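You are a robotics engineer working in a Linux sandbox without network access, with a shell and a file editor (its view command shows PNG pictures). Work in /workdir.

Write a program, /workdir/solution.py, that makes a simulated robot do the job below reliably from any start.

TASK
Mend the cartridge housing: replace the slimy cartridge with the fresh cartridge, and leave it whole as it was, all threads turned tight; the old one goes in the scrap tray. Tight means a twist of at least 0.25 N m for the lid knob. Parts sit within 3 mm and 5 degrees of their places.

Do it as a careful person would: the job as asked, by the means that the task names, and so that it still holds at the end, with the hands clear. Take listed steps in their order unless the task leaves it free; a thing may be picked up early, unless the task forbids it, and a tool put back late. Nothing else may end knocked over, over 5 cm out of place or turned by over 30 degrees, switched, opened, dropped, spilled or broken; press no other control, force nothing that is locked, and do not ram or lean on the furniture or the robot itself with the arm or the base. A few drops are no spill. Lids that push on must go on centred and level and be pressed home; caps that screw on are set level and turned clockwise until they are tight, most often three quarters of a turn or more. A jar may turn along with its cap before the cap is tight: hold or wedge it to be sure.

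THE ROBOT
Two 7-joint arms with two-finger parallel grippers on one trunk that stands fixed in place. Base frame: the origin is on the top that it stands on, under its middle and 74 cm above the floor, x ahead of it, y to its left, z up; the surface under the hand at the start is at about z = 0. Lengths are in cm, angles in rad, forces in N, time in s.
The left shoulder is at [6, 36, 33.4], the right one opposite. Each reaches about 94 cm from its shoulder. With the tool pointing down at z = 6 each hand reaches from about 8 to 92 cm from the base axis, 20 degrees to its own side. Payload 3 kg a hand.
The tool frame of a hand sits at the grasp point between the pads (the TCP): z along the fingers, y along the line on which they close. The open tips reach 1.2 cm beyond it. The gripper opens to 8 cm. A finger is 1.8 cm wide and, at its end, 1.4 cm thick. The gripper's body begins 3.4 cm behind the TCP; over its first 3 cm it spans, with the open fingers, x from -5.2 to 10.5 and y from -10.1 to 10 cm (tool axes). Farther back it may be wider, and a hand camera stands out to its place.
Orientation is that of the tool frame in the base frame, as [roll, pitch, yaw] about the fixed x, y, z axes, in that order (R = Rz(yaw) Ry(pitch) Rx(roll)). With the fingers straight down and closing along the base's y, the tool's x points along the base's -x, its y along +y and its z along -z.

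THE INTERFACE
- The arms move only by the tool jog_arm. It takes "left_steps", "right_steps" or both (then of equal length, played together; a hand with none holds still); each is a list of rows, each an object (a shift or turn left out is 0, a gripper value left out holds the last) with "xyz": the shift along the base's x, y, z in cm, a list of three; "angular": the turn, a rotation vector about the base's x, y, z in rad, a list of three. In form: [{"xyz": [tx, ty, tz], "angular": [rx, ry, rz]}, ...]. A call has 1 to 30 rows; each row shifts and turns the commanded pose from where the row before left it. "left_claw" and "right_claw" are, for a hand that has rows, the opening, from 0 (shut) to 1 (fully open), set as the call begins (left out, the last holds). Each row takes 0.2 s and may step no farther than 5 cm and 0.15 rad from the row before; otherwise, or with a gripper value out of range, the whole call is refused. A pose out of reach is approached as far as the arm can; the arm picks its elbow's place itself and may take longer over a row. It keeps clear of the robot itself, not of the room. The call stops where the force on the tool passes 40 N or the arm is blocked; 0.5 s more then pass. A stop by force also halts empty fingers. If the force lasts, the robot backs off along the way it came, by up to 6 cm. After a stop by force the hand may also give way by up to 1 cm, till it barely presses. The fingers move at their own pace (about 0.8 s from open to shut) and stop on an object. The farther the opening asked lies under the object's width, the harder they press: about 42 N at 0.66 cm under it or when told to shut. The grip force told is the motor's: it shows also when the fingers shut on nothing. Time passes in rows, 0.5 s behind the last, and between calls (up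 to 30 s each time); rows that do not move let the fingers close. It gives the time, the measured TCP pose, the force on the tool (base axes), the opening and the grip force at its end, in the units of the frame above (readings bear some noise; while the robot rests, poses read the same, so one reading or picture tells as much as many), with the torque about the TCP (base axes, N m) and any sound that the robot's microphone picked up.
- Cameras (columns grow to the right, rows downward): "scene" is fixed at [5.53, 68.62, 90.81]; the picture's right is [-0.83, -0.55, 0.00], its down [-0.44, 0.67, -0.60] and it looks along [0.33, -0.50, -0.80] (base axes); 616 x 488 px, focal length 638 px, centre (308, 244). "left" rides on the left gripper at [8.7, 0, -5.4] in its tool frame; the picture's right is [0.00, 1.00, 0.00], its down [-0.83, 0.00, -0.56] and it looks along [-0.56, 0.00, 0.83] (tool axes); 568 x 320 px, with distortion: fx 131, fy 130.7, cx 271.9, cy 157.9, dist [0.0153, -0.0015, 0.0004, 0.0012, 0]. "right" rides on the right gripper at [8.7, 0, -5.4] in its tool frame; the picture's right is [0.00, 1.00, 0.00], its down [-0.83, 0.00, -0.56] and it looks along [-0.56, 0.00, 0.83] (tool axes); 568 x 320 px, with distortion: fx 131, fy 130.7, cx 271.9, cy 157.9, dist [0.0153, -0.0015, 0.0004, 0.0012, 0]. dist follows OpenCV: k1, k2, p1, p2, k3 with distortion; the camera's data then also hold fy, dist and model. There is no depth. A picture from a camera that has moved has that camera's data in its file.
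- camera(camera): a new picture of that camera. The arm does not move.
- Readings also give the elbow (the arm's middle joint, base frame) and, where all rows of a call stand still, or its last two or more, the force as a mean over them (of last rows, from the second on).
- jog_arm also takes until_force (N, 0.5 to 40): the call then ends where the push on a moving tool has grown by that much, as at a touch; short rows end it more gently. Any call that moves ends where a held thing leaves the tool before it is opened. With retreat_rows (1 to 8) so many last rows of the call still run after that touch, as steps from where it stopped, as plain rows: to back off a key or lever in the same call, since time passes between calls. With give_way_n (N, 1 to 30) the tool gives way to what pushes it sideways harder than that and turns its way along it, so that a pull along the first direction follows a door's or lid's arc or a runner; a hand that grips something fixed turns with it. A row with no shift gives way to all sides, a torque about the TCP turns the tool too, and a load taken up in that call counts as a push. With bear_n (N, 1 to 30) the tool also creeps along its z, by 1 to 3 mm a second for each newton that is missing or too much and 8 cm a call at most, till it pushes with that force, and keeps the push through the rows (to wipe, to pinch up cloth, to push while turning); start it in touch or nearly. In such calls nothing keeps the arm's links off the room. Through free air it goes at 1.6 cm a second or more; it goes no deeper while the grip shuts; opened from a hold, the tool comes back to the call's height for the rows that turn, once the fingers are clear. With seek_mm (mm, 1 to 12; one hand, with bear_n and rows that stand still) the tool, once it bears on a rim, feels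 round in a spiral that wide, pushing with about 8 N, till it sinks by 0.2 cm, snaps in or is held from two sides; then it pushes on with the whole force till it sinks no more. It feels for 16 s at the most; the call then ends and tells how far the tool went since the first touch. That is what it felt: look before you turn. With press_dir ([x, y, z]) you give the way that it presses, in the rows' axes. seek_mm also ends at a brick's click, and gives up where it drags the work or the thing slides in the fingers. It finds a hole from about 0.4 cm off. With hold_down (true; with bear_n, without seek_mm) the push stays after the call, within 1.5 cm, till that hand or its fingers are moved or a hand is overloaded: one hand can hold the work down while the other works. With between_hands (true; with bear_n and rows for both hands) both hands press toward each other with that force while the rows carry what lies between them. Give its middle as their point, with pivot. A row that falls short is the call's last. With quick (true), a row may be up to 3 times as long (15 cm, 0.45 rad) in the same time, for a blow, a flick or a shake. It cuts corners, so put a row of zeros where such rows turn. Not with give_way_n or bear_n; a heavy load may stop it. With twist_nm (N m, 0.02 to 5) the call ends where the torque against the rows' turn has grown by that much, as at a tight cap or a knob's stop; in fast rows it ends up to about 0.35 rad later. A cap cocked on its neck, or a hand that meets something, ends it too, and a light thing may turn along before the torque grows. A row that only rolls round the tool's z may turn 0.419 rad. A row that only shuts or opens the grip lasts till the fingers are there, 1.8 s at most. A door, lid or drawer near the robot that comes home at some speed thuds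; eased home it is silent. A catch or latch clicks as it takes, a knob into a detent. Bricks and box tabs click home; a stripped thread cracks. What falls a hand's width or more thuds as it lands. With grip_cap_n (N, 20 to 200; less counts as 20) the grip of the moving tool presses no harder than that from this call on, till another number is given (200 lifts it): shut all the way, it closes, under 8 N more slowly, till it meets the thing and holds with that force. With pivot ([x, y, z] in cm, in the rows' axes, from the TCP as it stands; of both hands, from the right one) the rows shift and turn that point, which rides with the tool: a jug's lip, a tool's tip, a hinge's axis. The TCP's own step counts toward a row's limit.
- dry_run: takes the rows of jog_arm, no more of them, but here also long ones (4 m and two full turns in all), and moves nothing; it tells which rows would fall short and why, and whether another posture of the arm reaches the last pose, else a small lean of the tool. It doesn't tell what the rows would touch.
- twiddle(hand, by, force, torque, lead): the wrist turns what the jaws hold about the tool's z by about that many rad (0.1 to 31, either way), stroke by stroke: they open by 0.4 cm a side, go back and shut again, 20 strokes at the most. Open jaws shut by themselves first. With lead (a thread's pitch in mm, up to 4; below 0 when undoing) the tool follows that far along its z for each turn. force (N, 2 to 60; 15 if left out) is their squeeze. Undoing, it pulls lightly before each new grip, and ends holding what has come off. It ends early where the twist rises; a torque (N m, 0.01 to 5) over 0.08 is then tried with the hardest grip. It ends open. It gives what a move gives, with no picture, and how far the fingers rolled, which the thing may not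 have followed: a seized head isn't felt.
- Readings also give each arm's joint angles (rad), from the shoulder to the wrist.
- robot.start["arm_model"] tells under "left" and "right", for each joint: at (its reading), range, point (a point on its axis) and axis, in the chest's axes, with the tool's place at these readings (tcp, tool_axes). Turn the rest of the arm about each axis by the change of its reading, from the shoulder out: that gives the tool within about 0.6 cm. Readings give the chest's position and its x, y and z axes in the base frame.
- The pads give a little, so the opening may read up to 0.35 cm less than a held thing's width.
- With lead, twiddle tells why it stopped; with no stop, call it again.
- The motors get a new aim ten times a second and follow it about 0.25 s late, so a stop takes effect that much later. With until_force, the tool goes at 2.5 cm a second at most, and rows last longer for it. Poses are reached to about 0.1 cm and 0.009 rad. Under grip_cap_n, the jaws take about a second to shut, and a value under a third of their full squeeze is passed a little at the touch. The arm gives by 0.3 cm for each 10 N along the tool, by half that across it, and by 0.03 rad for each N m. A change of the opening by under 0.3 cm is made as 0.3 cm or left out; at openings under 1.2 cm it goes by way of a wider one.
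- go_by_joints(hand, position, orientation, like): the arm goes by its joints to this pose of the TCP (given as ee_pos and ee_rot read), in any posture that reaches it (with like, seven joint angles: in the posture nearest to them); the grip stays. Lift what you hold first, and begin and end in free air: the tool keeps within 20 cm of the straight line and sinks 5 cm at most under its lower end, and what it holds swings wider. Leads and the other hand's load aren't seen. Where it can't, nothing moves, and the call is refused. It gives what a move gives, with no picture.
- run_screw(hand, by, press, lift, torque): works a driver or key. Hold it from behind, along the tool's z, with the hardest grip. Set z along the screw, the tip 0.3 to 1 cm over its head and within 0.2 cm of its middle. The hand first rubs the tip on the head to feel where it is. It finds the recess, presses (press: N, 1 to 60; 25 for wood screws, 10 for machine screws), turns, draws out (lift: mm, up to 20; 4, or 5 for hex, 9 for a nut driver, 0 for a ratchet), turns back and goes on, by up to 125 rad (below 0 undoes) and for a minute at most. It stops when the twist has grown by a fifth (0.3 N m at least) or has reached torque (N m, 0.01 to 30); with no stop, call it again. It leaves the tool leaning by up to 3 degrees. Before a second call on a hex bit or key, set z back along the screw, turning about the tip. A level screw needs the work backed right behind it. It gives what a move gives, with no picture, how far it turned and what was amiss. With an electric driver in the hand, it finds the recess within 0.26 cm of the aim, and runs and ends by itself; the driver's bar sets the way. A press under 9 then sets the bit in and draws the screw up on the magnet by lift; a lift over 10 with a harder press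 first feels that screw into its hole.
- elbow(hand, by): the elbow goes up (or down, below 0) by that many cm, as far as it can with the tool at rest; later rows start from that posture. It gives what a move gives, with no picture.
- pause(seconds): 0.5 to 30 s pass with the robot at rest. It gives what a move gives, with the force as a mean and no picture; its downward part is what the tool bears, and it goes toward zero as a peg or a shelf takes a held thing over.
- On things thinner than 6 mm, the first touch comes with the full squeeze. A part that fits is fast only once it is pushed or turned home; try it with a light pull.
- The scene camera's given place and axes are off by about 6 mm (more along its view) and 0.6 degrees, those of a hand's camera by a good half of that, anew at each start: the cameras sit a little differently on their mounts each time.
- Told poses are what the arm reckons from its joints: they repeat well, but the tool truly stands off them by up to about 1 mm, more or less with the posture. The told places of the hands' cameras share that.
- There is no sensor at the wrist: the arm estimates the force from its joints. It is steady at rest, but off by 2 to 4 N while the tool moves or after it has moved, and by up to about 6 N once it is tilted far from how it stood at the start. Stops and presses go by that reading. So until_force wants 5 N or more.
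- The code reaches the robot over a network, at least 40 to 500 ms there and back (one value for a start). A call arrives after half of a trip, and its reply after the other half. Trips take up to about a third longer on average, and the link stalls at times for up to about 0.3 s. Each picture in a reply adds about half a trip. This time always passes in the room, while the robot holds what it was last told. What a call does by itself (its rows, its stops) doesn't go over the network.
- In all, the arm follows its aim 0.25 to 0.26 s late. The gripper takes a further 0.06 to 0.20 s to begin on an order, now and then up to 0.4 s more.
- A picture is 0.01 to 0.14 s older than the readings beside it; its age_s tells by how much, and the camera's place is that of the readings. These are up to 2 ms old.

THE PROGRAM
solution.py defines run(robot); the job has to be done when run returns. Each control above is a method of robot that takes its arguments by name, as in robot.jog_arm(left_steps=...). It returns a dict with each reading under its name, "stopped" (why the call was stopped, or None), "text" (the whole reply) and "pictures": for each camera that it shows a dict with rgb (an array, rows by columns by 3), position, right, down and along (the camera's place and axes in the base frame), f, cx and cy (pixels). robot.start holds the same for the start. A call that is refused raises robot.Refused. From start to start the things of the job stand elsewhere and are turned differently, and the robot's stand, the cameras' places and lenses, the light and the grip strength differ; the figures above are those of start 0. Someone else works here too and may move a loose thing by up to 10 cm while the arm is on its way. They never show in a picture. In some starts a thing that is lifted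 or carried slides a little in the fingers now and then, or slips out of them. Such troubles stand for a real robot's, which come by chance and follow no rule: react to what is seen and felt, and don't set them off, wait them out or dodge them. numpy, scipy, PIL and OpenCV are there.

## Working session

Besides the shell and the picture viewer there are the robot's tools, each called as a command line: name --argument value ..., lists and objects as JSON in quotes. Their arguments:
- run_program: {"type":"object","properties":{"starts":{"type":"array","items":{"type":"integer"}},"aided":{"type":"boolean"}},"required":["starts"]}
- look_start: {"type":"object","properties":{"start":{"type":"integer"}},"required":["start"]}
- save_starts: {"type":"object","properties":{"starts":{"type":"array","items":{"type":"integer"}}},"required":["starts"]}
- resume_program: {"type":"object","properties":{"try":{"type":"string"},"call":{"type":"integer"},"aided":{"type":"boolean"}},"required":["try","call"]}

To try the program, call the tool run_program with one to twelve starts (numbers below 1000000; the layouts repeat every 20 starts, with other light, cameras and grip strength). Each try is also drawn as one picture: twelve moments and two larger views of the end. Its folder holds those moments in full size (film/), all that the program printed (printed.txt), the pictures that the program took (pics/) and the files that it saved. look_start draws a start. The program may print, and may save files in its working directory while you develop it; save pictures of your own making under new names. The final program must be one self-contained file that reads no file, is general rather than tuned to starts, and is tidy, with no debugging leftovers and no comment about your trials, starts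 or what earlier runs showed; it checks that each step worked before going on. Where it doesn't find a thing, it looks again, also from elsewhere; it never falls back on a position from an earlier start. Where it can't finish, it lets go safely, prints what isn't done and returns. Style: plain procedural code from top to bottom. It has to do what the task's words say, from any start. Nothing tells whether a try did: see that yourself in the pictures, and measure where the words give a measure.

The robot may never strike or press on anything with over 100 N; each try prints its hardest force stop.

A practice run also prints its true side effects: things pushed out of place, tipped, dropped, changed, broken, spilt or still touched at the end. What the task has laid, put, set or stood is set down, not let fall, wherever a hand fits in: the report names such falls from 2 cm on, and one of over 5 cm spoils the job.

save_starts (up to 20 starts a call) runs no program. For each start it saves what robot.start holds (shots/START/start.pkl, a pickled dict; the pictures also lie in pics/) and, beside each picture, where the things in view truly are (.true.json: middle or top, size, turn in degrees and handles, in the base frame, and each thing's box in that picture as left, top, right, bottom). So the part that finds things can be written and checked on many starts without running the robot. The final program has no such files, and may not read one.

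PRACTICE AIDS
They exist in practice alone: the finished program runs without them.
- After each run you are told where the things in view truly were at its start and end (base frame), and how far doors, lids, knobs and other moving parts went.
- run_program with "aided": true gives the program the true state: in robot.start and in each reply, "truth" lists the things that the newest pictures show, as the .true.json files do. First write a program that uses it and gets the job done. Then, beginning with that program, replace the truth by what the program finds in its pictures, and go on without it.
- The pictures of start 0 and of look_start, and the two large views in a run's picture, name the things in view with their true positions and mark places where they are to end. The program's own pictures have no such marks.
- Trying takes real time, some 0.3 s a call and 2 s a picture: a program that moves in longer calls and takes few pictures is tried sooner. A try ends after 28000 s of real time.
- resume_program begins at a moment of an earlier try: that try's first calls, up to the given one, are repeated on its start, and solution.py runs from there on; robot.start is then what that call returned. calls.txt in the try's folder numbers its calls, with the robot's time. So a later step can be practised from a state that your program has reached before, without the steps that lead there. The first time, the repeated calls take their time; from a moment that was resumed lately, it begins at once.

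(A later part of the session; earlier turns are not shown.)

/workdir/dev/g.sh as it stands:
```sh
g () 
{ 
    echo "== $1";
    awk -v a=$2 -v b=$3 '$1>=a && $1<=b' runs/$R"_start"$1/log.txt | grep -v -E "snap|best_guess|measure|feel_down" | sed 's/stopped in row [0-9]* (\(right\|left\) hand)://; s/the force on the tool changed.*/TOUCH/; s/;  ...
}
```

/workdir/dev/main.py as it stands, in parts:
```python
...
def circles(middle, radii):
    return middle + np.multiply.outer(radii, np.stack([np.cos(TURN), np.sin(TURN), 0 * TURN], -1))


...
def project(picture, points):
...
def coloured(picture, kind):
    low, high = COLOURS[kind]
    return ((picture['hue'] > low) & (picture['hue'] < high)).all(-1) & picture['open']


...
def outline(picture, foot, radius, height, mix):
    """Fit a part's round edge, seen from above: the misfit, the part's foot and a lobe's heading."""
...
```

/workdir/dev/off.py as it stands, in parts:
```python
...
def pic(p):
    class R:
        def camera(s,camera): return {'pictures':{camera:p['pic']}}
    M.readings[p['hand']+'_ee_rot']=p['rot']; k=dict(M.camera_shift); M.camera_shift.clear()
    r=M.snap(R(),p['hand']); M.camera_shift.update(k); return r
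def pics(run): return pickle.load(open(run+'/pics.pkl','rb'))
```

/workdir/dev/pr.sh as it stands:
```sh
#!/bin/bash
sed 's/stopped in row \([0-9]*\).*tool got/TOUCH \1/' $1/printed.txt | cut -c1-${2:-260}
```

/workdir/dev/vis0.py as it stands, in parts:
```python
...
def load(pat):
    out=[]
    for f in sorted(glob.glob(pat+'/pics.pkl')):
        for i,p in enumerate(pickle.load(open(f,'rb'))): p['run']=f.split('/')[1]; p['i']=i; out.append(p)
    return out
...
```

View /workdir/runs/044_start203/film.png

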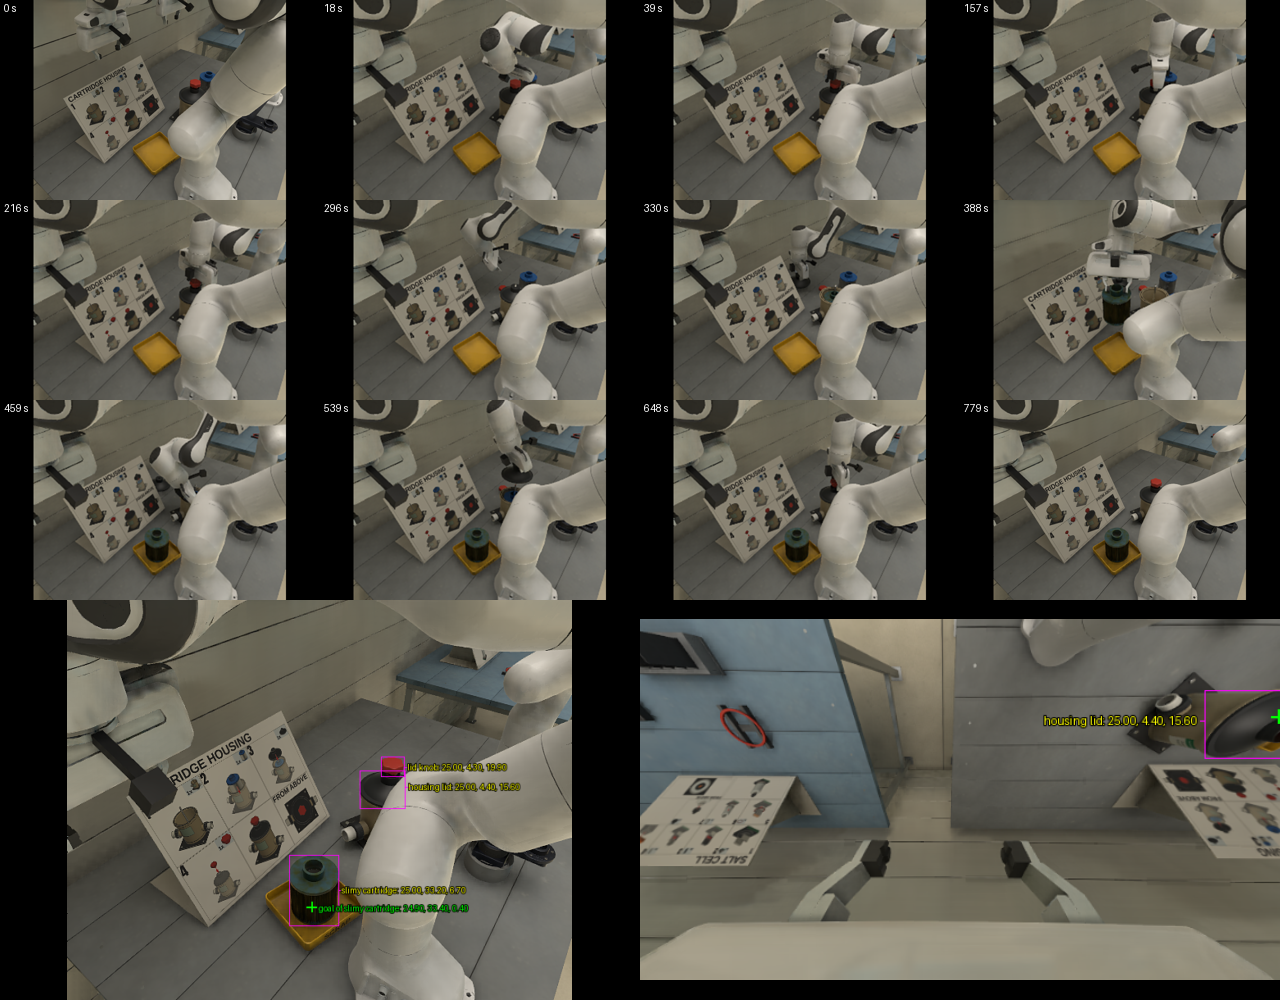

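run_program --starts '[212,213,214,215,216,217,218,219,220,221,222,223]'

```text
start 212: the program ran to its end; ended at 640 s after 208 calls; force stops 0; side effects: none; picture: runs/045_start212/film.png
truly, at the start (base frame, cm): fresh cartridge middle [12.7, -21.2, 6.3], turned -110.0 degrees; housing lid middle [30.0, -5.0, 15.6], turned -90.0 degrees; lid knob middle [30.0, -5.0, 19.9], turned -90.0 degrees; scrap top [26.7, 21.2, 0.4], turned -116.0 degrees; leaflet middle [59.1, 18.6, 13.3], turned -90.0 degrees
truly, at the end (base frame, cm): fresh cartridge middle [29.8, -5.0, 8.3], turned -110.0 degrees; housing lid middle [29.9, -5.1, 15.6], turned -91.0 degrees; lid knob middle [29.9, -5.1, 19.9], turned -135.0 degrees; slimy cartridge middle [26.6, 21.3, 6.7], turned -89.0 degrees; scrap top [26.7, 21.2, 0.4], turned -116.0 degrees
t281 set_down old cartridge failed, holds False, at [30.03, -5.1, 23.67], 0.1 from the housing
Done: the fresh cartridge is in, the knob is tight and the old cartridge is in the tray.
end t640

start 213: the program ran to its end; ended at 688 s after 214 calls; force stops 0; side effects: none; picture: runs/045_start213/film.png
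truly, at the start (base frame, cm): fresh cartridge middle [34.5, -23.4, 6.3], turned 20.0 degrees; housing lid middle [35.0, 5.0, 15.6], turned -90.0 degrees; lid knob middle [35.0, 5.0, 19.9], turned -90.0 degrees; scrap top [36.6, 29.5, 0.4], turned -85.0 degrees; leaflet middle [57.2, 44.1, 13.3], turned -93.0 degrees; scrap tray middle [36.6, 29.5, 1.5], turned -85.0 degrees
truly, at the end (base frame, cm): housing lid middle [34.9, 5.0, 15.6], turned -90.0 degrees; lid knob middle [35.0, 5.0, 19.9], turned -132.0 degrees; slimy cartridge middle [36.8, 29.5, 6.7], turned 180.0 degrees; scrap top [36.6, 29.5, 0.4], turned -85.0 degrees
Done: the fresh cartridge is in, the knob is tight and the old cartridge is in the tray.
end t688

start 214: the program ran to its end; ended at 650 s after 187 calls; force stops 0; side effects: none; picture: runs/045_start214/film.png
truly, at the start (base frame, cm): fresh cartridge middle [19.3, -27.0, 6.3], turned -59.0 degrees; housing lid middle [30.0, -5.0, 15.6], turned -90.0 degrees; lid knob middle [30.0, -5.0, 19.9], turned -90.0 degrees; scrap top [26.7, 19.6, 0.4], turned -110.0 degrees; leaflet middle [60.3, 19.3, 13.3], turned -83.0 degrees; housing tank middle [30.0, -5.0, 9.9], turned -90.0 degrees
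truly, at the end (base frame, cm): fresh cartridge middle [30.0, -5.0, 8.3], turned -60.0 degrees; housing lid middle [29.9, -5.0, 15.6], turned -91.0 degrees; lid knob middle [30.0, -5.1, 19.9], turned -133.0 degrees; slimy cartridge middle [26.9, 19.6, 6.7], turned -90.0 degrees; scrap top [26.7, 19.5, 0.4], turned -110.0 degrees
Done: the fresh cartridge is in, the knob is tight and the old cartridge is in the tray.
end t650

start 215: the program ran to its end; ended at 604 s after 184 calls; force stops 0; side effects: none; picture: runs/045_start215/film.png
truly, at the start (base frame, cm): fresh cartridge middle [20.0, -26.5, 6.3], turned -61.0 degrees; housing lid middle [30.0, 0.0, 15.6], turned -90.0 degrees; lid knob middle [30.0, 0.0, 19.9], turned -90.0 degrees; scrap top [25.0, 28.8, 0.4], turned -95.0 degrees; leaflet middle [57.1, 26.1, 13.3], turned -103.0 degrees
truly, at the end (base frame, cm): fresh cartridge middle [30.0, 0.0, 8.3], turned -61.0 degrees; housing lid middle [29.9, -0.1, 15.6], turned -90.0 degrees; lid knob middle [30.0, -0.1, 19.9], turned -134.0 degrees; slimy cartridge middle [25.1, 28.7, 6.7], turned -90.0 degrees; scrap top [25.0, 28.8, 0.4], turned -95.0 degrees
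Done: the fresh cartridge is in, the knob is tight and the old cartridge is in the tray.
end t604

start 216: the program ran to its end; ended at 1018 s after 347 calls; force stops 0; side effects: none; picture: runs/045_start216/film.png
truly, at the start (base frame, cm): fresh cartridge middle [24.6, -24.4, 6.3], turned -40.0 degrees; housing lid middle [20.0, 0.0, 15.6], turned -90.0 degrees; lid knob middle [20.0, 0.0, 19.9], turned -90.0 degrees; scrap top [20.8, 29.6, 0.4], turned -89.0 degrees; leaflet middle [50.0, 22.5, 13.3], turned -96.0 degrees
truly, at the end (base frame, cm): fresh cartridge middle [24.2, -24.8, 6.3], turned -39.0 degrees; housing lid middle [33.6, -15.3, 3.0], turned 113.0 degrees; slimy cartridge middle [20.0, 0.0, 8.3], turned -90.0 degrees; scrap top [20.8, 29.6, 0.4], turned -89.0 degrees
t253 set_down lid failed, holds False, at [20.12, -0.2, 26.74], 0.0 from the housing
t277 set_down lid failed, holds False, at [29.68, -11.95, 26.79], 15.2 from the housing
t325 study lid tilt 20 true None
t438 study lid tilt 14 true None
t560 study lid tilt 23 true None
t674 study lid tilt 21 true None
t788 study lid tilt 23 true None
t903 study lid tilt 123 true None
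t952 study lid tilt 122 true None
t1001 study lid tilt 123 true None
Stopped: the lid does not stand upright. Not done: take the lid off, scrap the old cartridge, put the fresh cartridge in, put the lid on, turn the knob tight.
end t1018

start 217: the program ran to its end; ended at 854 s after 279 calls; force stops 0; side effects: none; picture: runs/045_start217/film.png
truly, at the start (base frame, cm): fresh cartridge middle [29.0, -24.5, 6.3], turned -56.0 degrees; housing lid middle [35.0, 5.0, 15.6], turned -90.0 degrees; lid knob middle [35.0, 5.0, 19.9], turned -90.0 degrees; scrap top [33.8, 29.5, 0.4], turned -73.0 degrees; leaflet middle [60.7, 26.7, 13.3], turned -81.0 degrees; housing tank middle [35.0, 5.0, 9.9], turned -90.0 degrees
truly, at the end (base frame, cm): fresh cartridge middle [35.1, 3.9, 8.3], turned -61.0 degrees; housing lid middle [35.2, 4.0, 15.6], turned -18.0 degrees; lid knob middle [35.2, 3.9, 19.9], turned 34.0 degrees; slimy cartridge middle [34.0, 29.6, 6.7], turned -28.0 degrees; scrap top [33.8, 29.5, 0.4], turned -73.0 degrees
t177 set_down knob failed, holds False, at [35.36, 3.78, 23.54], 1.4 from the housing
t531 set_down knob failed, holds False, at [42.81, -16.1, 13.14], 21.6 from the housing
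t580 study knob tilt 86 true None
Done: the fresh cartridge is in, the knob is tight and the old cartridge is in the tray.
end t854

start 218: the program ran to its end; ended at 724 s after 251 calls; force stops 0; side effects: none; picture: runs/045_start218/film.png
truly, at the start (base frame, cm): fresh cartridge middle [24.0, -28.6, 6.3], turned -33.0 degrees; housing lid middle [25.0, -5.0, 15.6], turned -90.0 degrees; lid knob middle [25.0, -5.0, 19.9], turned -90.0 degrees; leaflet middle [54.1, 24.1, 13.3], turned -79.0 degrees
truly, at the end (base frame, cm): housing lid middle [24.9, -5.1, 15.6], turned -74.0 degrees; lid knob middle [25.0, -5.0, 19.9], turned -175.0 degrees; slimy cartridge middle [29.4, 21.5, 6.7], turned -86.0 degrees; scrap top [29.2, 21.5, 0.4], turned -85.0 degrees
t222 set_down lid failed, holds False, at [27.45, -5.6, 26.79], 2.6 from the housing
t304 set_down old cartridge failed, holds False, at [25.04, -4.97, 24.33], 0.1 from the housing
t446 set_down lid failed, holds False, at [51.91, -10.93, 26.77], 27.7 from the housing
t456 stopped in row 13 (right hand): the arm was blocked; the commanded pose is now the measured one
Done: the fresh cartridge is in, the knob is tight and the old cartridge is in the tray.
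end t724

start 219: the program ran to its end; ended at 631 s after 191 calls; force stops 0; side effects: none; picture: runs/045_start219/film.png
truly, at the start (base frame, cm): fresh cartridge middle [37.0, -20.5, 6.3], turned 164.0 degrees; housing lid middle [25.0, 0.0, 15.6], turned -90.0 degrees; lid knob middle [25.0, 0.0, 19.9], turned -90.0 degrees; scrap top [23.0, 27.3, 0.4], turned -73.0 degrees; leaflet middle [50.8, 20.3, 13.3], turned -103.0 degrees
truly, at the end (base frame, cm): fresh cartridge middle [24.9, 0.1, 8.3], turned -166.0 degrees; housing lid middle [25.0, 0.0, 15.6], turned -90.0 degrees; lid knob middle [25.0, 0.0, 19.9], turned 58.0 degrees; slimy cartridge middle [23.1, 27.3, 6.7], turned -90.0 degrees; scrap top [23.0, 27.3, 0.4], turned -73.0 degrees
Done: the fresh cartridge is in, the knob is tight and the old cartridge is in the tray.
end t631

start 220: the program ran to its end; ended at 684 s after 233 calls; force stops 0; side effects: none; picture: runs/045_start220/film.png
truly, at the start (base frame, cm): fresh cartridge middle [24.7, -15.5, 6.3], turned 170.0 degrees; housing lid middle [35.0, 10.0, 15.6], turned -90.0 degrees; lid knob middle [35.0, 10.0, 19.9], turned -90.0 degrees; scrap top [37.7, 37.7, 0.4], turned -98.0 degrees; leaflet middle [60.5, 34.2, 13.3], turned -85.0 degrees; housing tank middle [35.0, 10.0, 9.9], turned -90.0 degrees
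truly, at the end (base frame, cm): housing lid middle [35.0, 9.8, 15.6], turned -88.0 degrees; lid knob middle [35.0, 9.9, 19.9], turned -139.0 degrees; slimy cartridge middle [37.9, 37.7, 6.7], turned -165.0 degrees; scrap top [37.7, 37.7, 0.4], turned -98.0 degrees
t187 set_down knob failed, holds False, at [39.01, -11.76, 5.23], 22.1 from the housing
t227 set_down lid failed, holds False, at [35.13, 9.98, 26.79], 0.0 from the housing
t413 set_down lid failed, holds False, at [50.06, -7.54, 17.72], 23.0 from the housing
Done: the fresh cartridge is in, the knob is tight and the old cartridge is in the tray.
end t684

start 221: the program ran to its end; ended at 668 s after 191 calls; force stops 0; side effects: none; picture: runs/045_start221/film.png
truly, at the start (base frame, cm): fresh cartridge middle [42.3, -32.7, 6.3], turned -35.0 degrees; housing lid middle [35.0, 0.0, 15.6], turned -90.0 degrees; lid knob middle [35.0, 0.0, 19.9], turned -90.0 degrees; leaflet middle [59.2, 17.7, 13.3], turned -84.0 degrees; scrap tray middle [30.9, 29.1, 1.5], turned -72.0 degrees
truly, at the end (base frame, cm): housing lid middle [34.9, -0.1, 15.6], turned -89.0 degrees; lid knob middle [34.9, -0.1, 19.9], turned -144.0 degrees; slimy cartridge middle [31.1, 29.0, 6.7], turned -104.0 degrees; scrap top [30.9, 29.1, 0.4], turned -72.0 degrees
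Done: the fresh cartridge is in, the knob is tight and the old cartridge is in the tray.
end t668

start 222: the program ran to its end; ended at 621 s after 191 calls; force stops 0; side effects: none; picture: runs/045_start222/film.png
truly, at the start (base frame, cm): fresh cartridge middle [29.5, -30.2, 6.3], turned -85.0 degrees; housing lid middle [35.0, 0.0, 15.6], turned -90.0 degrees; lid knob middle [35.0, 0.0, 19.9], turned -90.0 degrees; scrap top [34.3, 28.6, 0.4], turned -71.0 degrees; leaflet middle [67.6, 23.0, 13.3], turned -84.0 degrees
truly, at the end (base frame, cm): fresh cartridge middle [34.9, -0.1, 8.3], turned -88.0 degrees; housing lid middle [34.9, -0.1, 15.6], turned -93.0 degrees; lid knob middle [34.9, 0.0, 19.9], turned -146.0 degrees; slimy cartridge middle [34.5, 28.7, 6.7], turned -90.0 degrees; scrap top [34.3, 28.6, 0.4], turned -71.0 degrees
Done: the fresh cartridge is in, the knob is tight and the old cartridge is in the tray.
end t620

start 223: the program ran to its end; ended at 715 s after 238 calls; force stops 0; side effects: none; picture: runs/045_start223/film.png
truly, at the start (base frame, cm): fresh cartridge middle [28.9, -19.4, 6.3], turned -129.0 degrees; housing lid middle [25.0, 5.0, 15.6], turned -90.0 degrees; lid knob middle [25.0, 5.0, 19.9], turned -90.0 degrees; scrap top [24.9, 33.4, 0.4], turned -105.0 degrees; leaflet middle [48.6, 28.9, 13.3], turned -90.0 degrees
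truly, at the end (base frame, cm): housing lid middle [24.9, 4.9, 15.6], turned -101.0 degrees; slimy cartridge middle [25.1, 33.4, 6.7], turned -135.0 degrees; scrap top [24.9, 33.4, 0.4], turned -105.0 degrees
t401 set_down lid failed, holds False, at [54.41, -7.48, 16.05], 31.9 from the housing
t442 set_down lid failed, holds False, at [53.47, -7.36, 20.55], 30.9 from the housing
Done: the fresh cartridge is in, the knob is tight and the old cartridge is in the tray.
end t715
```

```bash
cd /workdir; . dev/g.sh; R=045; g 216 270 1020 | grep -v -E "best_way|ELBOW|> find|> surround|> pick|  move " | cut -c1-210 | head -70
```

```text
== 216
 271.0    surround -> True at ([20.05, -0.25, 17.91],1.31,-0.00) j56 [0.169, 0.59] gap 7.2 F [-0.8, -1.1, 0.2]  
 273.6   pick -> True at ([20.09, -0.17, 17.9],1.31,-0.00) j56 [0.169, 0.59] gap 4.25 F [-1.1, 2.1, 0.4]  
 273.6   > set_down  right lid [43.25, -28.5, 0.0] 0.00
 281.5  shift -> False 
 302.6  find -> False where [37.25, -18.75, 0.0]
 302.6  > study  right lid
 324.7   lie_of (pic,pic,pic) lid [37.25, -18.75, 0.0] -> ([36.58, -19.76, 2.36],[-0.29, -0.19, 0.94],0.68) 
 324.7  study -> [-0.29, -0.19, 0.94] foot [36.58, -19.76, 2.36] tilt 20
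 324.7  > stand_up  lid [-0.29, -0.19, 0.94]
 347.0    surround -> True at ([35.18, -20.7, 7.26],0.58,0.45) j56 [-0.093, 0.789] gap 7.18 F [0.0, 0.2, 2.3]  
 354.3   pick -> False at ([35.4, -20.52, 12.37],0.58,0.45) j56 [-0.049, 0.937] gap 6.41 F [0.7, 0.4, 0.0]  
 379.3    surround -> True at ([35.1, -20.84, 7.33],-2.56,-0.15) j56 [0.012, 0.625] gap 7.2 F [0.5, 0.6, -1.3]  
 386.9   pick -> False at ([35.18, -20.75, 12.32],-2.56,-0.15) j56 [0.023, 0.709] gap 6.43 F [-0.1, 0.8, -0.1]  
 386.9  stand_up -> None 
 416.4  find -> False where [37.25, -19.0, 0.0]
 416.4  > study  right lid
 438.4   lie_of (pic,pic,pic) lid [37.25, -19.0, 0.0] -> ([35.92, -19.76, 2.5],[0.16, -0.17, 0.97],0.65) 
 438.4  study -> [0.16, -0.17, 0.97] foot [35.92, -19.76, 2.5] tilt 14
 438.4  > stand_up  lid [0.16, -0.17, 0.97]
 465.9    surround -> True at ([36.83, -20.71, 7.62],2.34,-0.76) j56 [0.876, 1.018] gap 7.2 F [1.6, -0.4, -1.2]  
 473.5   pick -> False at ([37.2, -21.17, 12.63],2.33,-0.75) j56 [0.747, 1.075] gap 6.38 F [0.9, 0.6, -1.7]  
 480.0      unreachable ([37.15, -21.04, 29.6],-0.81,0.75) left hand would fall short: row 4, 5, 6 (row 4: the arm is stretched; short by 2.3 cm and 0.035 rad; no clear posture reaches the last pose from here; 
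 500.9    surround -> True at ([36.93, -20.71, 7.62],-0.81,0.60) j56 [-0.298, 1.648] gap 7.2 F [-0.4, -0.6, -0.6]  
 508.2   pick -> False at ([37.19, -21.02, 12.56],-0.81,0.60) j56 [-0.276, 1.728] gap 6.41 F [0.1, -0.6, -0.7]  
 508.2  stand_up -> None 
 537.8  find -> False where [37.25, -19.0, 0.0]
 537.8  > study  right lid
 559.7   lie_of (pic,pic,pic) lid [37.25, -19.0, 0.0] -> ([36.48, -19.82, 2.4],[-0.34, -0.18, 0.92],0.63) 
 559.7  study -> [-0.34, -0.18, 0.92] foot [36.48, -19.82, 2.4] tilt 23
 559.7  > stand_up  lid [-0.34, -0.18, 0.92]
 581.6    surround -> True at ([34.77, -20.7, 7.25],0.50,0.45) j56 [-0.262, 0.81] gap 7.18 F [1.2, 0.8, 0.4]  
 589.4   pick -> False at ([35.03, -20.51, 12.2],0.49,0.45) j56 [-0.031, 0.934] gap 6.43 F [-0.3, -0.2, 0.8]  
 614.2    surround -> True at ([34.69, -20.75, 7.27],-2.65,-0.15) j56 [-0.017, 0.644] gap 7.2 F [-0.6, 0.8, 0.0]  
 622.1   pick -> False at ([34.78, -20.76, 12.24],-2.65,-0.15) j56 [-0.003, 0.73] gap 6.36 F [0.0, 0.7, 0.6]  
 622.1  stand_up -> None 
 651.7  find -> False where [37.25, -19.0, 0.0]
 651.7  > study  right lid
 673.6   lie_of (pic,pic,pic) lid [37.25, -19.0, 0.0] -> ([36.36, -19.78, 2.32],[-0.28, -0.22, 0.93],0.62) 
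 673.6  study -> [-0.28, -0.22, 0.93] foot [36.36, -19.78, 2.32] tilt 21
 673.6  > stand_up  lid [-0.28, -0.22, 0.93]
 697.1    surround -> True at ([34.96, -20.88, 7.24],0.66,0.45) j56 [-0.374, 0.829] gap 7.2 F [-0.7, 0.6, 0.7]  
 704.4   pick -> False at ([35.15, -20.71, 12.24],0.66,0.45) j56 [-0.11, 0.934] gap 6.38 F [0.5, 1.6, -0.8]  
 729.3    surround -> True at ([34.89, -20.91, 7.16],-2.47,-0.15) j56 [-0.033, 0.599] gap 7.2 F [0.0, 0.7, 0.7]  
 736.7   pick -> False at ([35.0, -20.83, 12.19],-2.47,-0.15) j56 [-0.017, 0.682] gap 6.43 F [0.4, 0.0, 0.8]  
 736.7  stand_up -> None 
 766.2  find -> False where [37.25, -19.0, 0.0]
 766.2  > study  right lid
 788.3   lie_of (pic,pic,pic) lid [37.25, -19.0, 0.0] -> ([36.57, -19.82, 2.24],[-0.32, -0.23, 0.92],0.62) 
 788.3  study -> [-0.32, -0.23, 0.92] foot [36.57, -19.82, 2.24] tilt 23
 788.3  > stand_up  lid [-0.32, -0.23, 0.92]
 812.2    surround -> True at ([35.0, -21.0, 7.06],0.62,0.45) j56 [-0.396, 0.826] gap 7.18 F [-0.2, 2.5, 0.4]  
 819.5   pick -> False at ([35.21, -20.79, 12.03],0.62,0.45) j56 [-0.105, 0.923] gap 6.43 F [0.6, 0.7, 0.5]  
 844.7    surround -> True at ([34.9, -21.03, 7.08],-2.53,-0.15) j56 [-0.045, 0.616] gap 7.2 F [0.5, 0.9, -0.5]  
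 852.1   pick -> False at ([35.01, -20.93, 12.03],-2.53,-0.15) j56 [-0.03, 0.7] gap 6.38 F [1.3, 0.6, -0.6]  
 852.1  stand_up -> None 
 882.3  find -> False where [34.75, -15.5, 0.0]
 882.3  > study  right lid
 902.9   lie_of (pic,pic,pic) lid [34.75, -15.5, 0.0] -> ([34.98, -16.52, 6.46],[0.76, -0.37, -0.54],0.53) 
 902.9  study -> [0.76, -0.37, -0.54] foot [34.98, -16.52, 6.46] tilt 123
 931.1  find -> False where [34.75, -15.75, 0.0]
 931.1  > study  right lid
 952.0   lie_of (pic,pic,pic) lid [34.75, -15.75, 0.0] -> ([34.86, -16.6, 6.48],[0.71, -0.46, -0.54],0.53) 
 952.0  study -> [0.71, -0.46, -0.54] foot [34.86, -16.6, 6.48] tilt 122
 979.7  find -> False where [34.75, -15.75, 0.0]
 979.7  > study  right lid
1000.7   lie_of (pic,pic,pic) lid [34.75, -15.75, 0.0] -> ([34.91, -16.55, 6.45],[0.71, -0.46, -0.54],0.52) 
1000.7  study -> [0.71, -0.46, -0.54] foot [34.91, -16.55, 6.45] tilt 123
```

View /workdir/runs/045_start216/film.png

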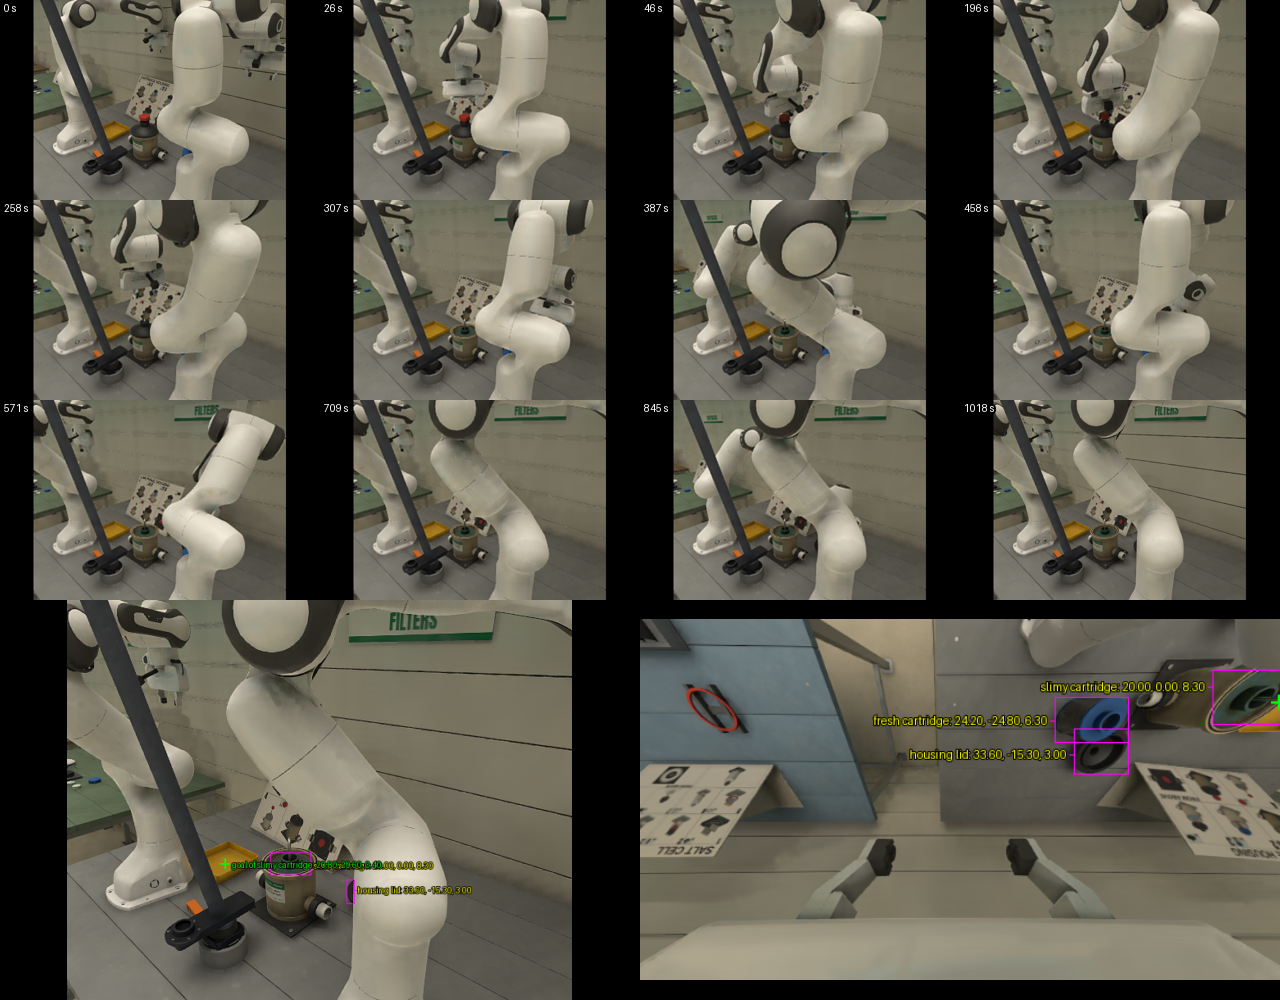

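```bash
cd /workdir; cat dev/off.py | head -40; cat dev/wrap.py | head -120; grep -n snap runs/045_start216/log.txt | awk '{print NR-1, $1, $2}' | tr '\n' ';' | cut -c1-1500
```

```text
# offline helpers: replay stored pictures through main.py's snap
import sys,pickle,glob,re,numpy as np,cv2
sys.path.insert(0,'/workdir/dev'); import main as M
from vis0 import tile,T
np.set_printoptions(suppress=True,linewidth=200,precision=2)
def pic(p):
    class R:
        def camera(s,camera): return {'pictures':{camera:p['pic']}}
    M.readings[p['hand']+'_ee_rot']=p['rot']; k=dict(M.camera_shift); M.camera_shift.clear()
    r=M.snap(R(),p['hand']); M.camera_shift.update(k); return r
def pics(run): return pickle.load(open(run+'/pics.pkl','rb'))


# ---- dev wrapper
import pickle, traceback, time as _time
LOG=open('log.txt','w'); PICS=[]; DEPTH=[0]
NAME={'knob':'lid knob','fresh cartridge':'fresh cartridge','old cartridge':'slimy cartridge','lid':'housing lid','tank':'housing tank','tray':'scrap tray'}
def _f(x):
    if isinstance(x,np.ndarray): return str(np.round(x,2).tolist()) if x.size<8 else 'arr'
    if isinstance(x,(float,np.floating)): return '%.2f'%x
    if isinstance(x,dict): return 'pic' if 'rgb' in x else '{..}'
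    if isinstance(x,(list,tuple)): return '('+','.join(_f(y) for y in x[:6])+')' if len(x)<9 else '[%d]'%len(x)
    if callable(x) or hasattr(x,'jog_arm'): return ''
    return str(x)
def log(*a): LOG.write('%6.1f '%readings.get('time',0)+' '*DEPTH[0]+' '.join(str(x) for x in a)+'\n'); LOG.flush()
def tr(kind):
    for x in readings.get('truth') or []:
        if x['name']==NAME.get(kind): return x
def _trace(name,pre=False):
    fn=globals().get(name)
    if fn is None: return
    def w(*a,**k):
        if pre: log('>',name,*[_f(x) for x in a])
        DEPTH[0]+=1
        try: r=fn(*a,**k)
        finally: DEPTH[0]-=1
        extra=''
        if name in('find',):
            t=tr(a[1]); extra='where %s'%_f(where[a[1]])
            if t: extra+=' err %s tilt %s'%(_f(where[a[1]]-np.array(t['centre'][:2]+t['foot_top_z'][:1])),t['tilt'])
        if name=='calibrate': extra=_f(camera_shift[a[1]])
        if name=='study' and r is not None:
            t=tr(a[2]); extra='foot %s tilt %.0f'%(_f(where[a[2]]),np.degrees(np.arccos(r[2])))
            if t: extra+=' centre err %s true tilt %s'%(_f(where[a[2]]+r*PARTS[a[2]]['height']/2-t['centre']),t['tilt'])
        if name in('feel_down','move','jaws','pick','set_down','lower','turn_knob','surround'):
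            h=a[1]; extra='at %s j56 %s gap %s F %s %s %s'%(_f(pose(h)),readings[h+'_joint angles'][4:6],readings[h+'_finger_gap'],readings[h+'_contact_force'],(readings['stopped'] or '')[:110],'')
        if name=='move' and r: return r
        log(name,*([] if pre else [_f(x) for x in a if not(name=='best_way' and isinstance(x,list))]),'->',_f(r),extra)
        return r
    globals()[name]=w
for n in ('find','calibrate','pick','set_down','shift','set_aside','scrap','fit','survey','study','stand_up','turn_over','seat','tighten','surround'): _trace(n,True)
for n in ('best_guess','measure','best_way','feel_down','move','lower','free_spot','turn_knob','lie_of'): _trace(n)
_in_reach=in_reach
def in_reach(robot,hand,way):
    class R:
        def dry_run(s,**k):
            s.r=robot.dry_run(**k); return s.r
    q=R(); r=_in_reach(q,hand,way)
    if not r: log('unreachable',_f(way[-1]),q.r['text'][:200].replace('\n',' '))
    return r
_snap=snap
def snap(robot,hand):
    cam=robot.camera
    class R:
        def camera(s,camera):
            s.r=cam(camera=camera); return s.r
    q=R(); p=_snap(q,hand); readings['truth']=q.r.get('truth')
    raw=dict(q.r['pictures'][hand]); raw['position']=p['position']
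    PICS.append({'tag':'t%.0f'%readings['time'],'hand':hand,'pic':raw,'truth':q.r.get('truth'),'pos':readings[hand+'_ee_pos'],'rot':readings[hand+'_ee_rot']})
    log('snap',len(PICS)-1,hand,_f(p['position']),_f(pose(hand)[1]))
    return p
_set_down=set_down
DROPS={}
RNG=[None]
def set_down(robot,hand,kind,goal,skew):
    key=(kind,bool(on_housing(goal)))
    if DROPS.get(key,0)>0 and abs(skew+pose(hand)[2])<0.1:
        DROPS[key]-=1
        start=pose(hand); way=carry_way(kind,start,grip_pose(kind,goal,UP,start[1],start[2]))
        a,b=way[0][0],way[1][0]; L=np.linalg.norm(b-a); d=RNG[0].uniform(*DROP_AT[kind]); fr=min(d/L,1) if not key[1] else max(1-d/L,0)
        if move(robot,hand,[way[0],(a+(b-a)*fr,start[1],start[2])],3.0):
            jaws(robot,hand,8.0); print('t%.0f DROP %s at %.1f from the housing'%(readings['time'],kind,apart(pose(hand)[0],where['tank'])))
        return False
    r=_set_down(robot,hand,kind,goal,skew)
    if not r: print('t%.0f set_down %s failed, holds %s, at %s, %.1f from the housing'%(readings['time'],kind,holds(hand),_f(pose(hand)[0]),apart(pose(hand)[0],where['tank'])))
    return r
_study=study
def study(robot,hand,kind):
    r=_study(robot,hand,kind); t=tr(kind)
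    print('t%.0f study %s tilt %s true %s'%(readings['time'],kind,None if r is None else round(np.degrees(np.arccos(r[2]))),t and (t['tilt'],t['centre'])))
    return r
_run=run
def run(robot):
    RNG[0]=np.random.default_rng(int(sum(p['rgb'].sum() for n,p in (robot.start.get('pictures') or {}).items() if n=='scene')))
    _el=robot.elbow
    def el(**k):
        log('ELBOW',k,readings[k['hand']+'_elbow'],_f(pose(k['hand']))); return _el(**k)
    _jog=robot.jog_arm
    def jog(**k):
        r=_jog(**k)
        if 'blocked' in (r['stopped'] or ''): print('t%.0f %s'%(r['time'],r['stopped'][:100]))
        return r
    class Rb:
        def __getattr__(s,n): return el if n=='elbow' else jog if n=='jog_arm' else getattr(robot,n)
    try: _run(Rb()); print('end t%.0f'%readings['time'])
    except Exception: print(traceback.format_exc()[-900:])
    finally:
        pickle.dump(PICS,open('pics.pkl','wb')); pickle.dump({'where':where,'room':room,'shift':camera_shift,'mounted':mounted},open('state.pkl','wb'))

# ---- drops
0 3: 7.5;1 5: 12.2;2 12: 21.4;3 16: 26.0;4 20: 30.5;5 25: 34.5;6 50: 233.9;7 58: 239.0;8 77: 261.9;9 97: 289.1;10 102: 296.1;11 107: 302.6;12 114: 309.8;13 117: 317.0;14 120: 324.7;15 140: 403.7;16 145: 410.1;17 150: 416.4;18 157: 423.3;19 160: 430.6;20 163: 438.4;21 184: 525.1;22 189: 531.5;23 194: 537.8;24 201: 544.7;25 204: 552.0;26 207: 559.7;27 227: 639.0;28 232: 645.4;29 237: 651.7;30 244: 658.7;31 247: 665.9;32 250: 673.6;33 270: 753.6;34 275: 759.9;35 280: 766.2;36 287: 773.2;37 290: 780.6;38 293: 788.3;39 313: 869.4;40 318: 876.0;41 323: 882.3;42 330: 889.1;43 333: 896.2;44 336: 902.9;45 341: 918.4;46 346: 924.8;47 351: 931.1;48 358: 938.2;49 361: 945.4;50 364: 952.0;51 369: 966.9;52 374: 973.2;53 379: 979.7;54 386: 986.9;55 389: 994.0;56 392:1000.7 snap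;
```

```bash
cd /workdir; cat > /tmp/v.py <<'E'
import sys; sys.path.insert(0,'/workdir/dev')
from off import *
P=pics(sys.argv[1]); idx=[int(a) for a in sys.argv[2:]]
ims=[]
for i in idx:
    im=P[i]['pic']['rgb'][20:220,130:420].copy(); im=cv2.resize(im,None,fx=1.5,fy=1.5,interpolation=cv2.INTER_CUBIC)
    cv2.putText(im,'%d %s'%(i,P[i]['tag']),(5,18),0,0.6,(255,255,0),2); ims.append(im)
while len(ims)%3: ims.append(0*ims[0])
cv2.imwrite('/tmp/v.png',np.vstack([np.hstack(ims[i:i+3]) for i in range(0,len(ims),3)])[...,::-1])
E
python3 /tmp/v.py runs/045_start216 9 11 12 13 14 39 41 42 43
```

```text
(no output)
```

View /tmp/v.png

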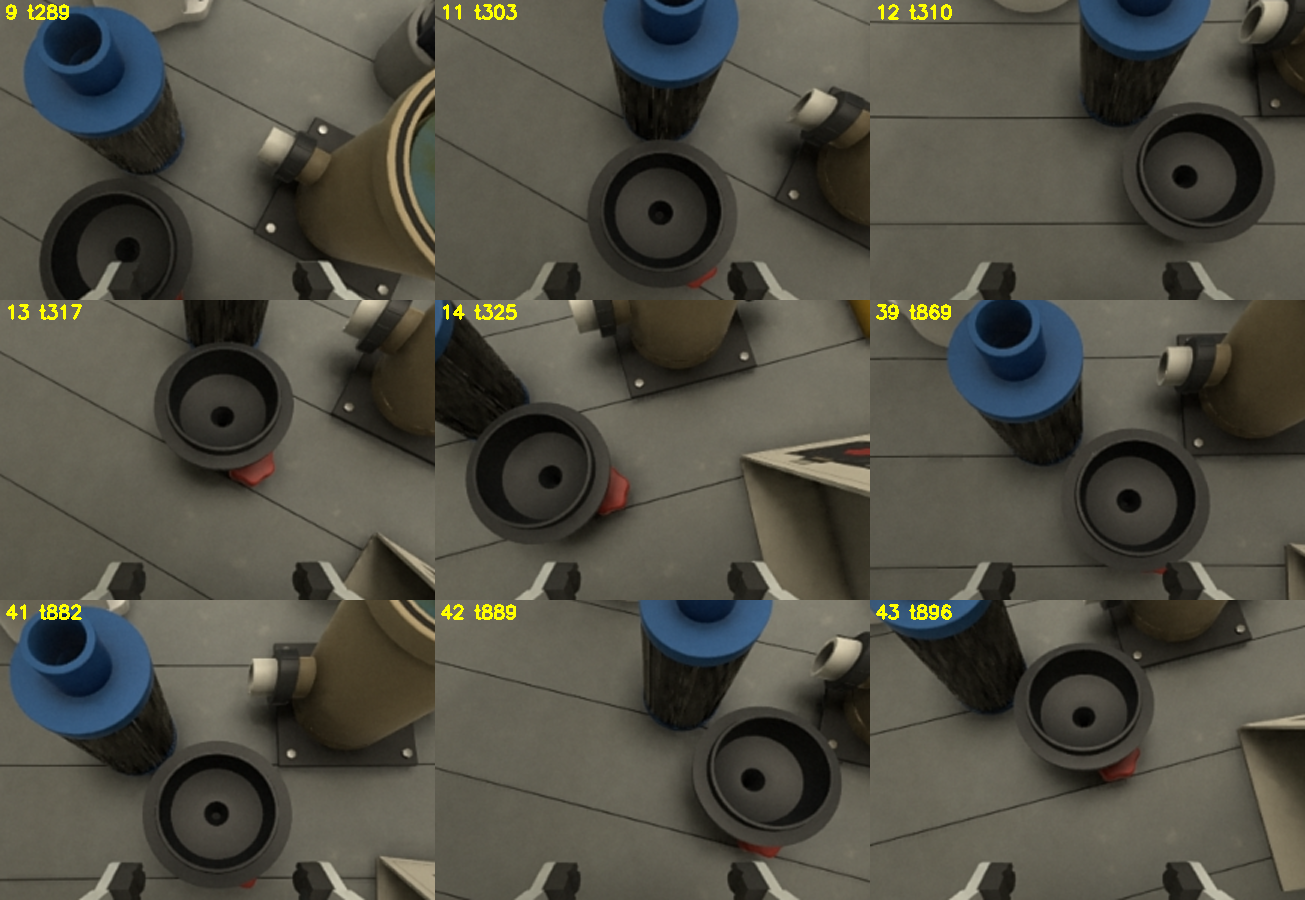

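```bash
cd /workdir; grep -h -H "study lid" runs/*/printed.txt | awk -F: '{print $1, $2}' | sed 's/runs\///; s/\/printed.txt//' | cut -c1-130 | awk '{k=$1; if(c[k]++<2) print}' | head -40; cat dev/mk.py; cat /tmp/ed.py; ls dev; . dev/g.sh; R=045; g 216 190 282 | grep -E "free_spot|find ->"; grep -n -E " 2(7[0-9]|8[0-9])\.[0-9] s" runs/045_start216/calls.txt | cut -d: -f2 | tr '\n' ';'
```

```text
045_start216 t325 study lid tilt 20 true None
045_start216 t438 study lid tilt 14 true None
# mk.py run test.py : main + wrap-free harness with the saved state of a run
import sys,pickle,base64,zlib
st=pickle.load(open('/workdir/runs/%s/state.pkl'%sys.argv[1],'rb'))
b=base64.b64encode(zlib.compress(pickle.dumps(st))).decode()
src=open('/workdir/dev/main.py').read()+open('/workdir/dev/wrap.py').read()
src+='\nimport base64,zlib\n_st=pickle.loads(zlib.decompress(base64.b64decode("%s")))\nwhere.update(_st["where"]); room.update(_st["room"]); camera_shift.update(_st["shift"]); mounted.extend(_st["mounted"])\n'%b
src+=open(sys.argv[2]).read()
open('/workdir/solution.py','w').write(src)
s=open('/workdir/dev/main.py').read()
def rep(a,b,n=1):
    global s
    assert s.count(a)>=1,a
    assert n!=1 or s.count(a)==1,(a,s.count(a))
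    s=s.replace(a,b)
def between(a,b,new):
    global s
    i=s.index(a); j=s.index(b,i); s=s[:i]+new+s[j:]
def save(): open('/workdir/dev/main.py','w').write(s)
a1.py
a2.py
coll.py
drops.py
e1.py
e10.py
e11.py
e12.py
e2.py
e3.py
e4.py
e5.py
e6.py
e7.py
e8.py
e9.py
f.sh
g.sh
lib.py
main.py
main_v1.py
main_v2.py
main_v3.py
main_v4.py
main_v5.py
main_v6.py
mk.py
mont.py
motion.py
off.py
pm.py
pr.sh
vis0.py
vstress.py
wrap.py
 233.9  find -> True where [37.37, -14.1, 0.0]
 239.0  find -> True where [20.13, -0.17, 12.7]
 239.0  free_spot right lid -> [43.25, -28.5, 0.0] 
 261.9  find -> True where [20.05, -0.19, 12.7]
 261.9  free_spot right lid -> [43.25, -28.5, 0.0] 
64 271.0 s jog_arm;65 273.6 s jog_arm;66 274.0 s dry_run;67 276.8 s jog_arm;68 279.5 s jog_arm;69 281.5 s jog_arm;70 282.1 s dry_run;71 286.0 s jog_arm;72 289.1 s jog_arm;73 289.5 s camera;
```

```bash
cd /workdir; cat > /tmp/v2.py <<'E'
import sys; sys.path.insert(0,'/workdir/dev')
from off import *
P=pics(sys.argv[1]); idx=[int(a) for a in sys.argv[2:]]
ims=[]
for i in idx:
    p=pic(P[i]); m=M.coloured(p,'lid')
    b=p['hue'][...,2]
    im=cv2.applyColorMap(np.clip(b*200,0,255).astype(np.uint8),cv2.COLORMAP_TURBO)
    im2=(np.dstack([m]*3)*255).astype(np.uint8)
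    ims.append(np.vstack([cv2.resize(x[20:200,150:410],None,fx=1.3,fy=1.3) for x in (im,im2)]))
cv2.imwrite('/tmp/v.png',np.hstack(ims))
E
python3 /tmp/v2.py runs/045_start216 11 12 13 14
```

```text
(no output)
```

View /tmp/v.png

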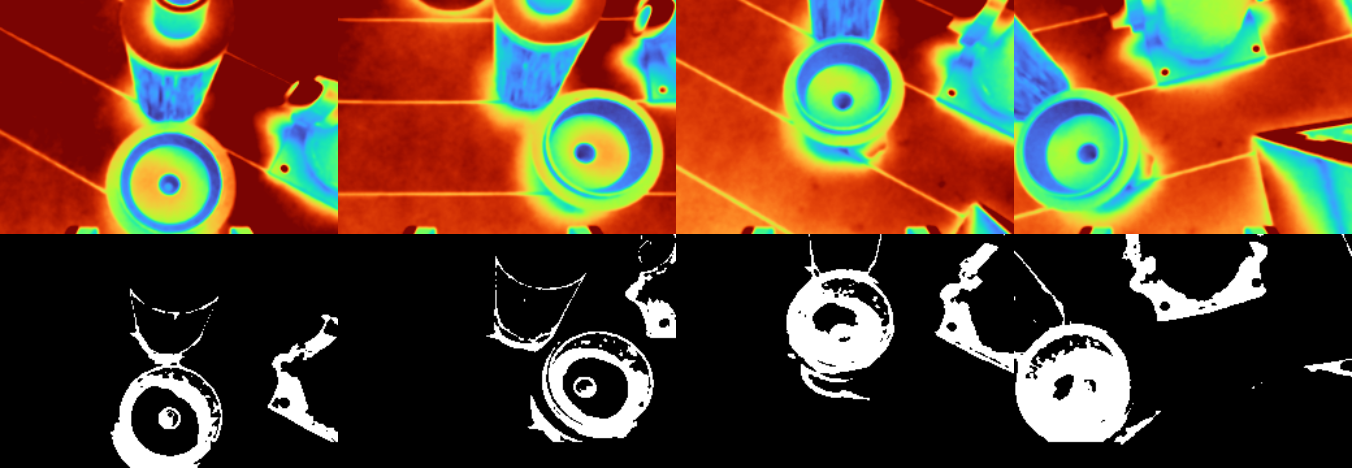

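```bash
cd /workdir; cp dev/main.py dev/main_v7.py; cat > /tmp/v3.py <<'E'
import sys; sys.path.insert(0,'/workdir/dev')
from off import *
P=pics('runs/045_start216'); 
p=pic(P[41]); print(p['position'])
foot=np.array([33.6,-15.3,5.9])
for e in ((6.8,-0.8,(-1,-1,-1)),(5.0,0,(-1,-1,-1)),(0.8,-2.5,(-1,-1,-1))):
    print(e,[M.outline(pic(P[i]),foot,*e)[:2] for i in (41,47,53)])
ims=[]
for i in (41,42,43,44):
    p=pic(P[i]); im=cv2.resize(np.clip(p['rgb']*200,0,255).astype(np.uint8),None,fx=5,fy=5,interpolation=cv2.INTER_CUBIC)
    for r,h,c in ((6.8,0.8,(255,0,0)),(5.5,0,(0,255,0)),(5.0,0,(0,255,255)),(5.0,2.6,(255,255,0)),(0.8,2.6,(255,0,255))):
        u,v=M.project(p,M.circles(foot-[0,0,h],np.array(r))[::3])
        for a,b in zip(u,v): cv2.circle(im,(int(a*5+2),int(b*5+2)),2,c,-1)
    u,v=M.project(p,foot[None]); u,v=int(u[0]*5),int(v[0]*5)
    ims.append(im[v-290:v+290,u-290:u+290])
cv2.imwrite('/tmp/v.png',np.vstack([np.hstack(ims[:2]),np.hstack(ims[2:])])[...,::-1])
E
python3 /tmp/v3.py; python3 -c "
import json,glob
f=sorted(glob.glob('shots/*/pics/*.true.json'))[0]; print([x for x in json.load(open(f)) if 'housing lid' in str(x)][:1])" | cut -c1-600
```

```text
[ 35.5  -15.8   22.75]
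(6.8, -0.8, (-1, -1, -1)) [(np.float64(0.024680073460545238), array([ 33.8 , -15.47,   5.67])), (np.float64(0.022815292097886335), array([ 33.81, -15.48,   5.64])), (np.float64(0.024038748252015407), array([ 33.82, -15.47,   5.64]))]
(5.0, 0, (-1, -1, -1)) [(np.float64(0.014358461604240293), array([ 33.7 , -15.49,   5.86])), (np.float64(0.015503851740937371), array([ 33.71, -15.51,   5.86])), (np.float64(0.015897213272845417), array([ 33.72, -15.5 ,   5.86]))]
(0.8, -2.5, (-1, -1, -1)) [(np.float64(0.009641314814288492), array([ 34.4 , -15.6 ,  12.42])), (np.float64(0.010252911525675059), array([ 34.31, -15.72,  12.42])), (np.float64(0.005895582320934176), array([ 34.32, -15.71,  12.41]))]
[]
```

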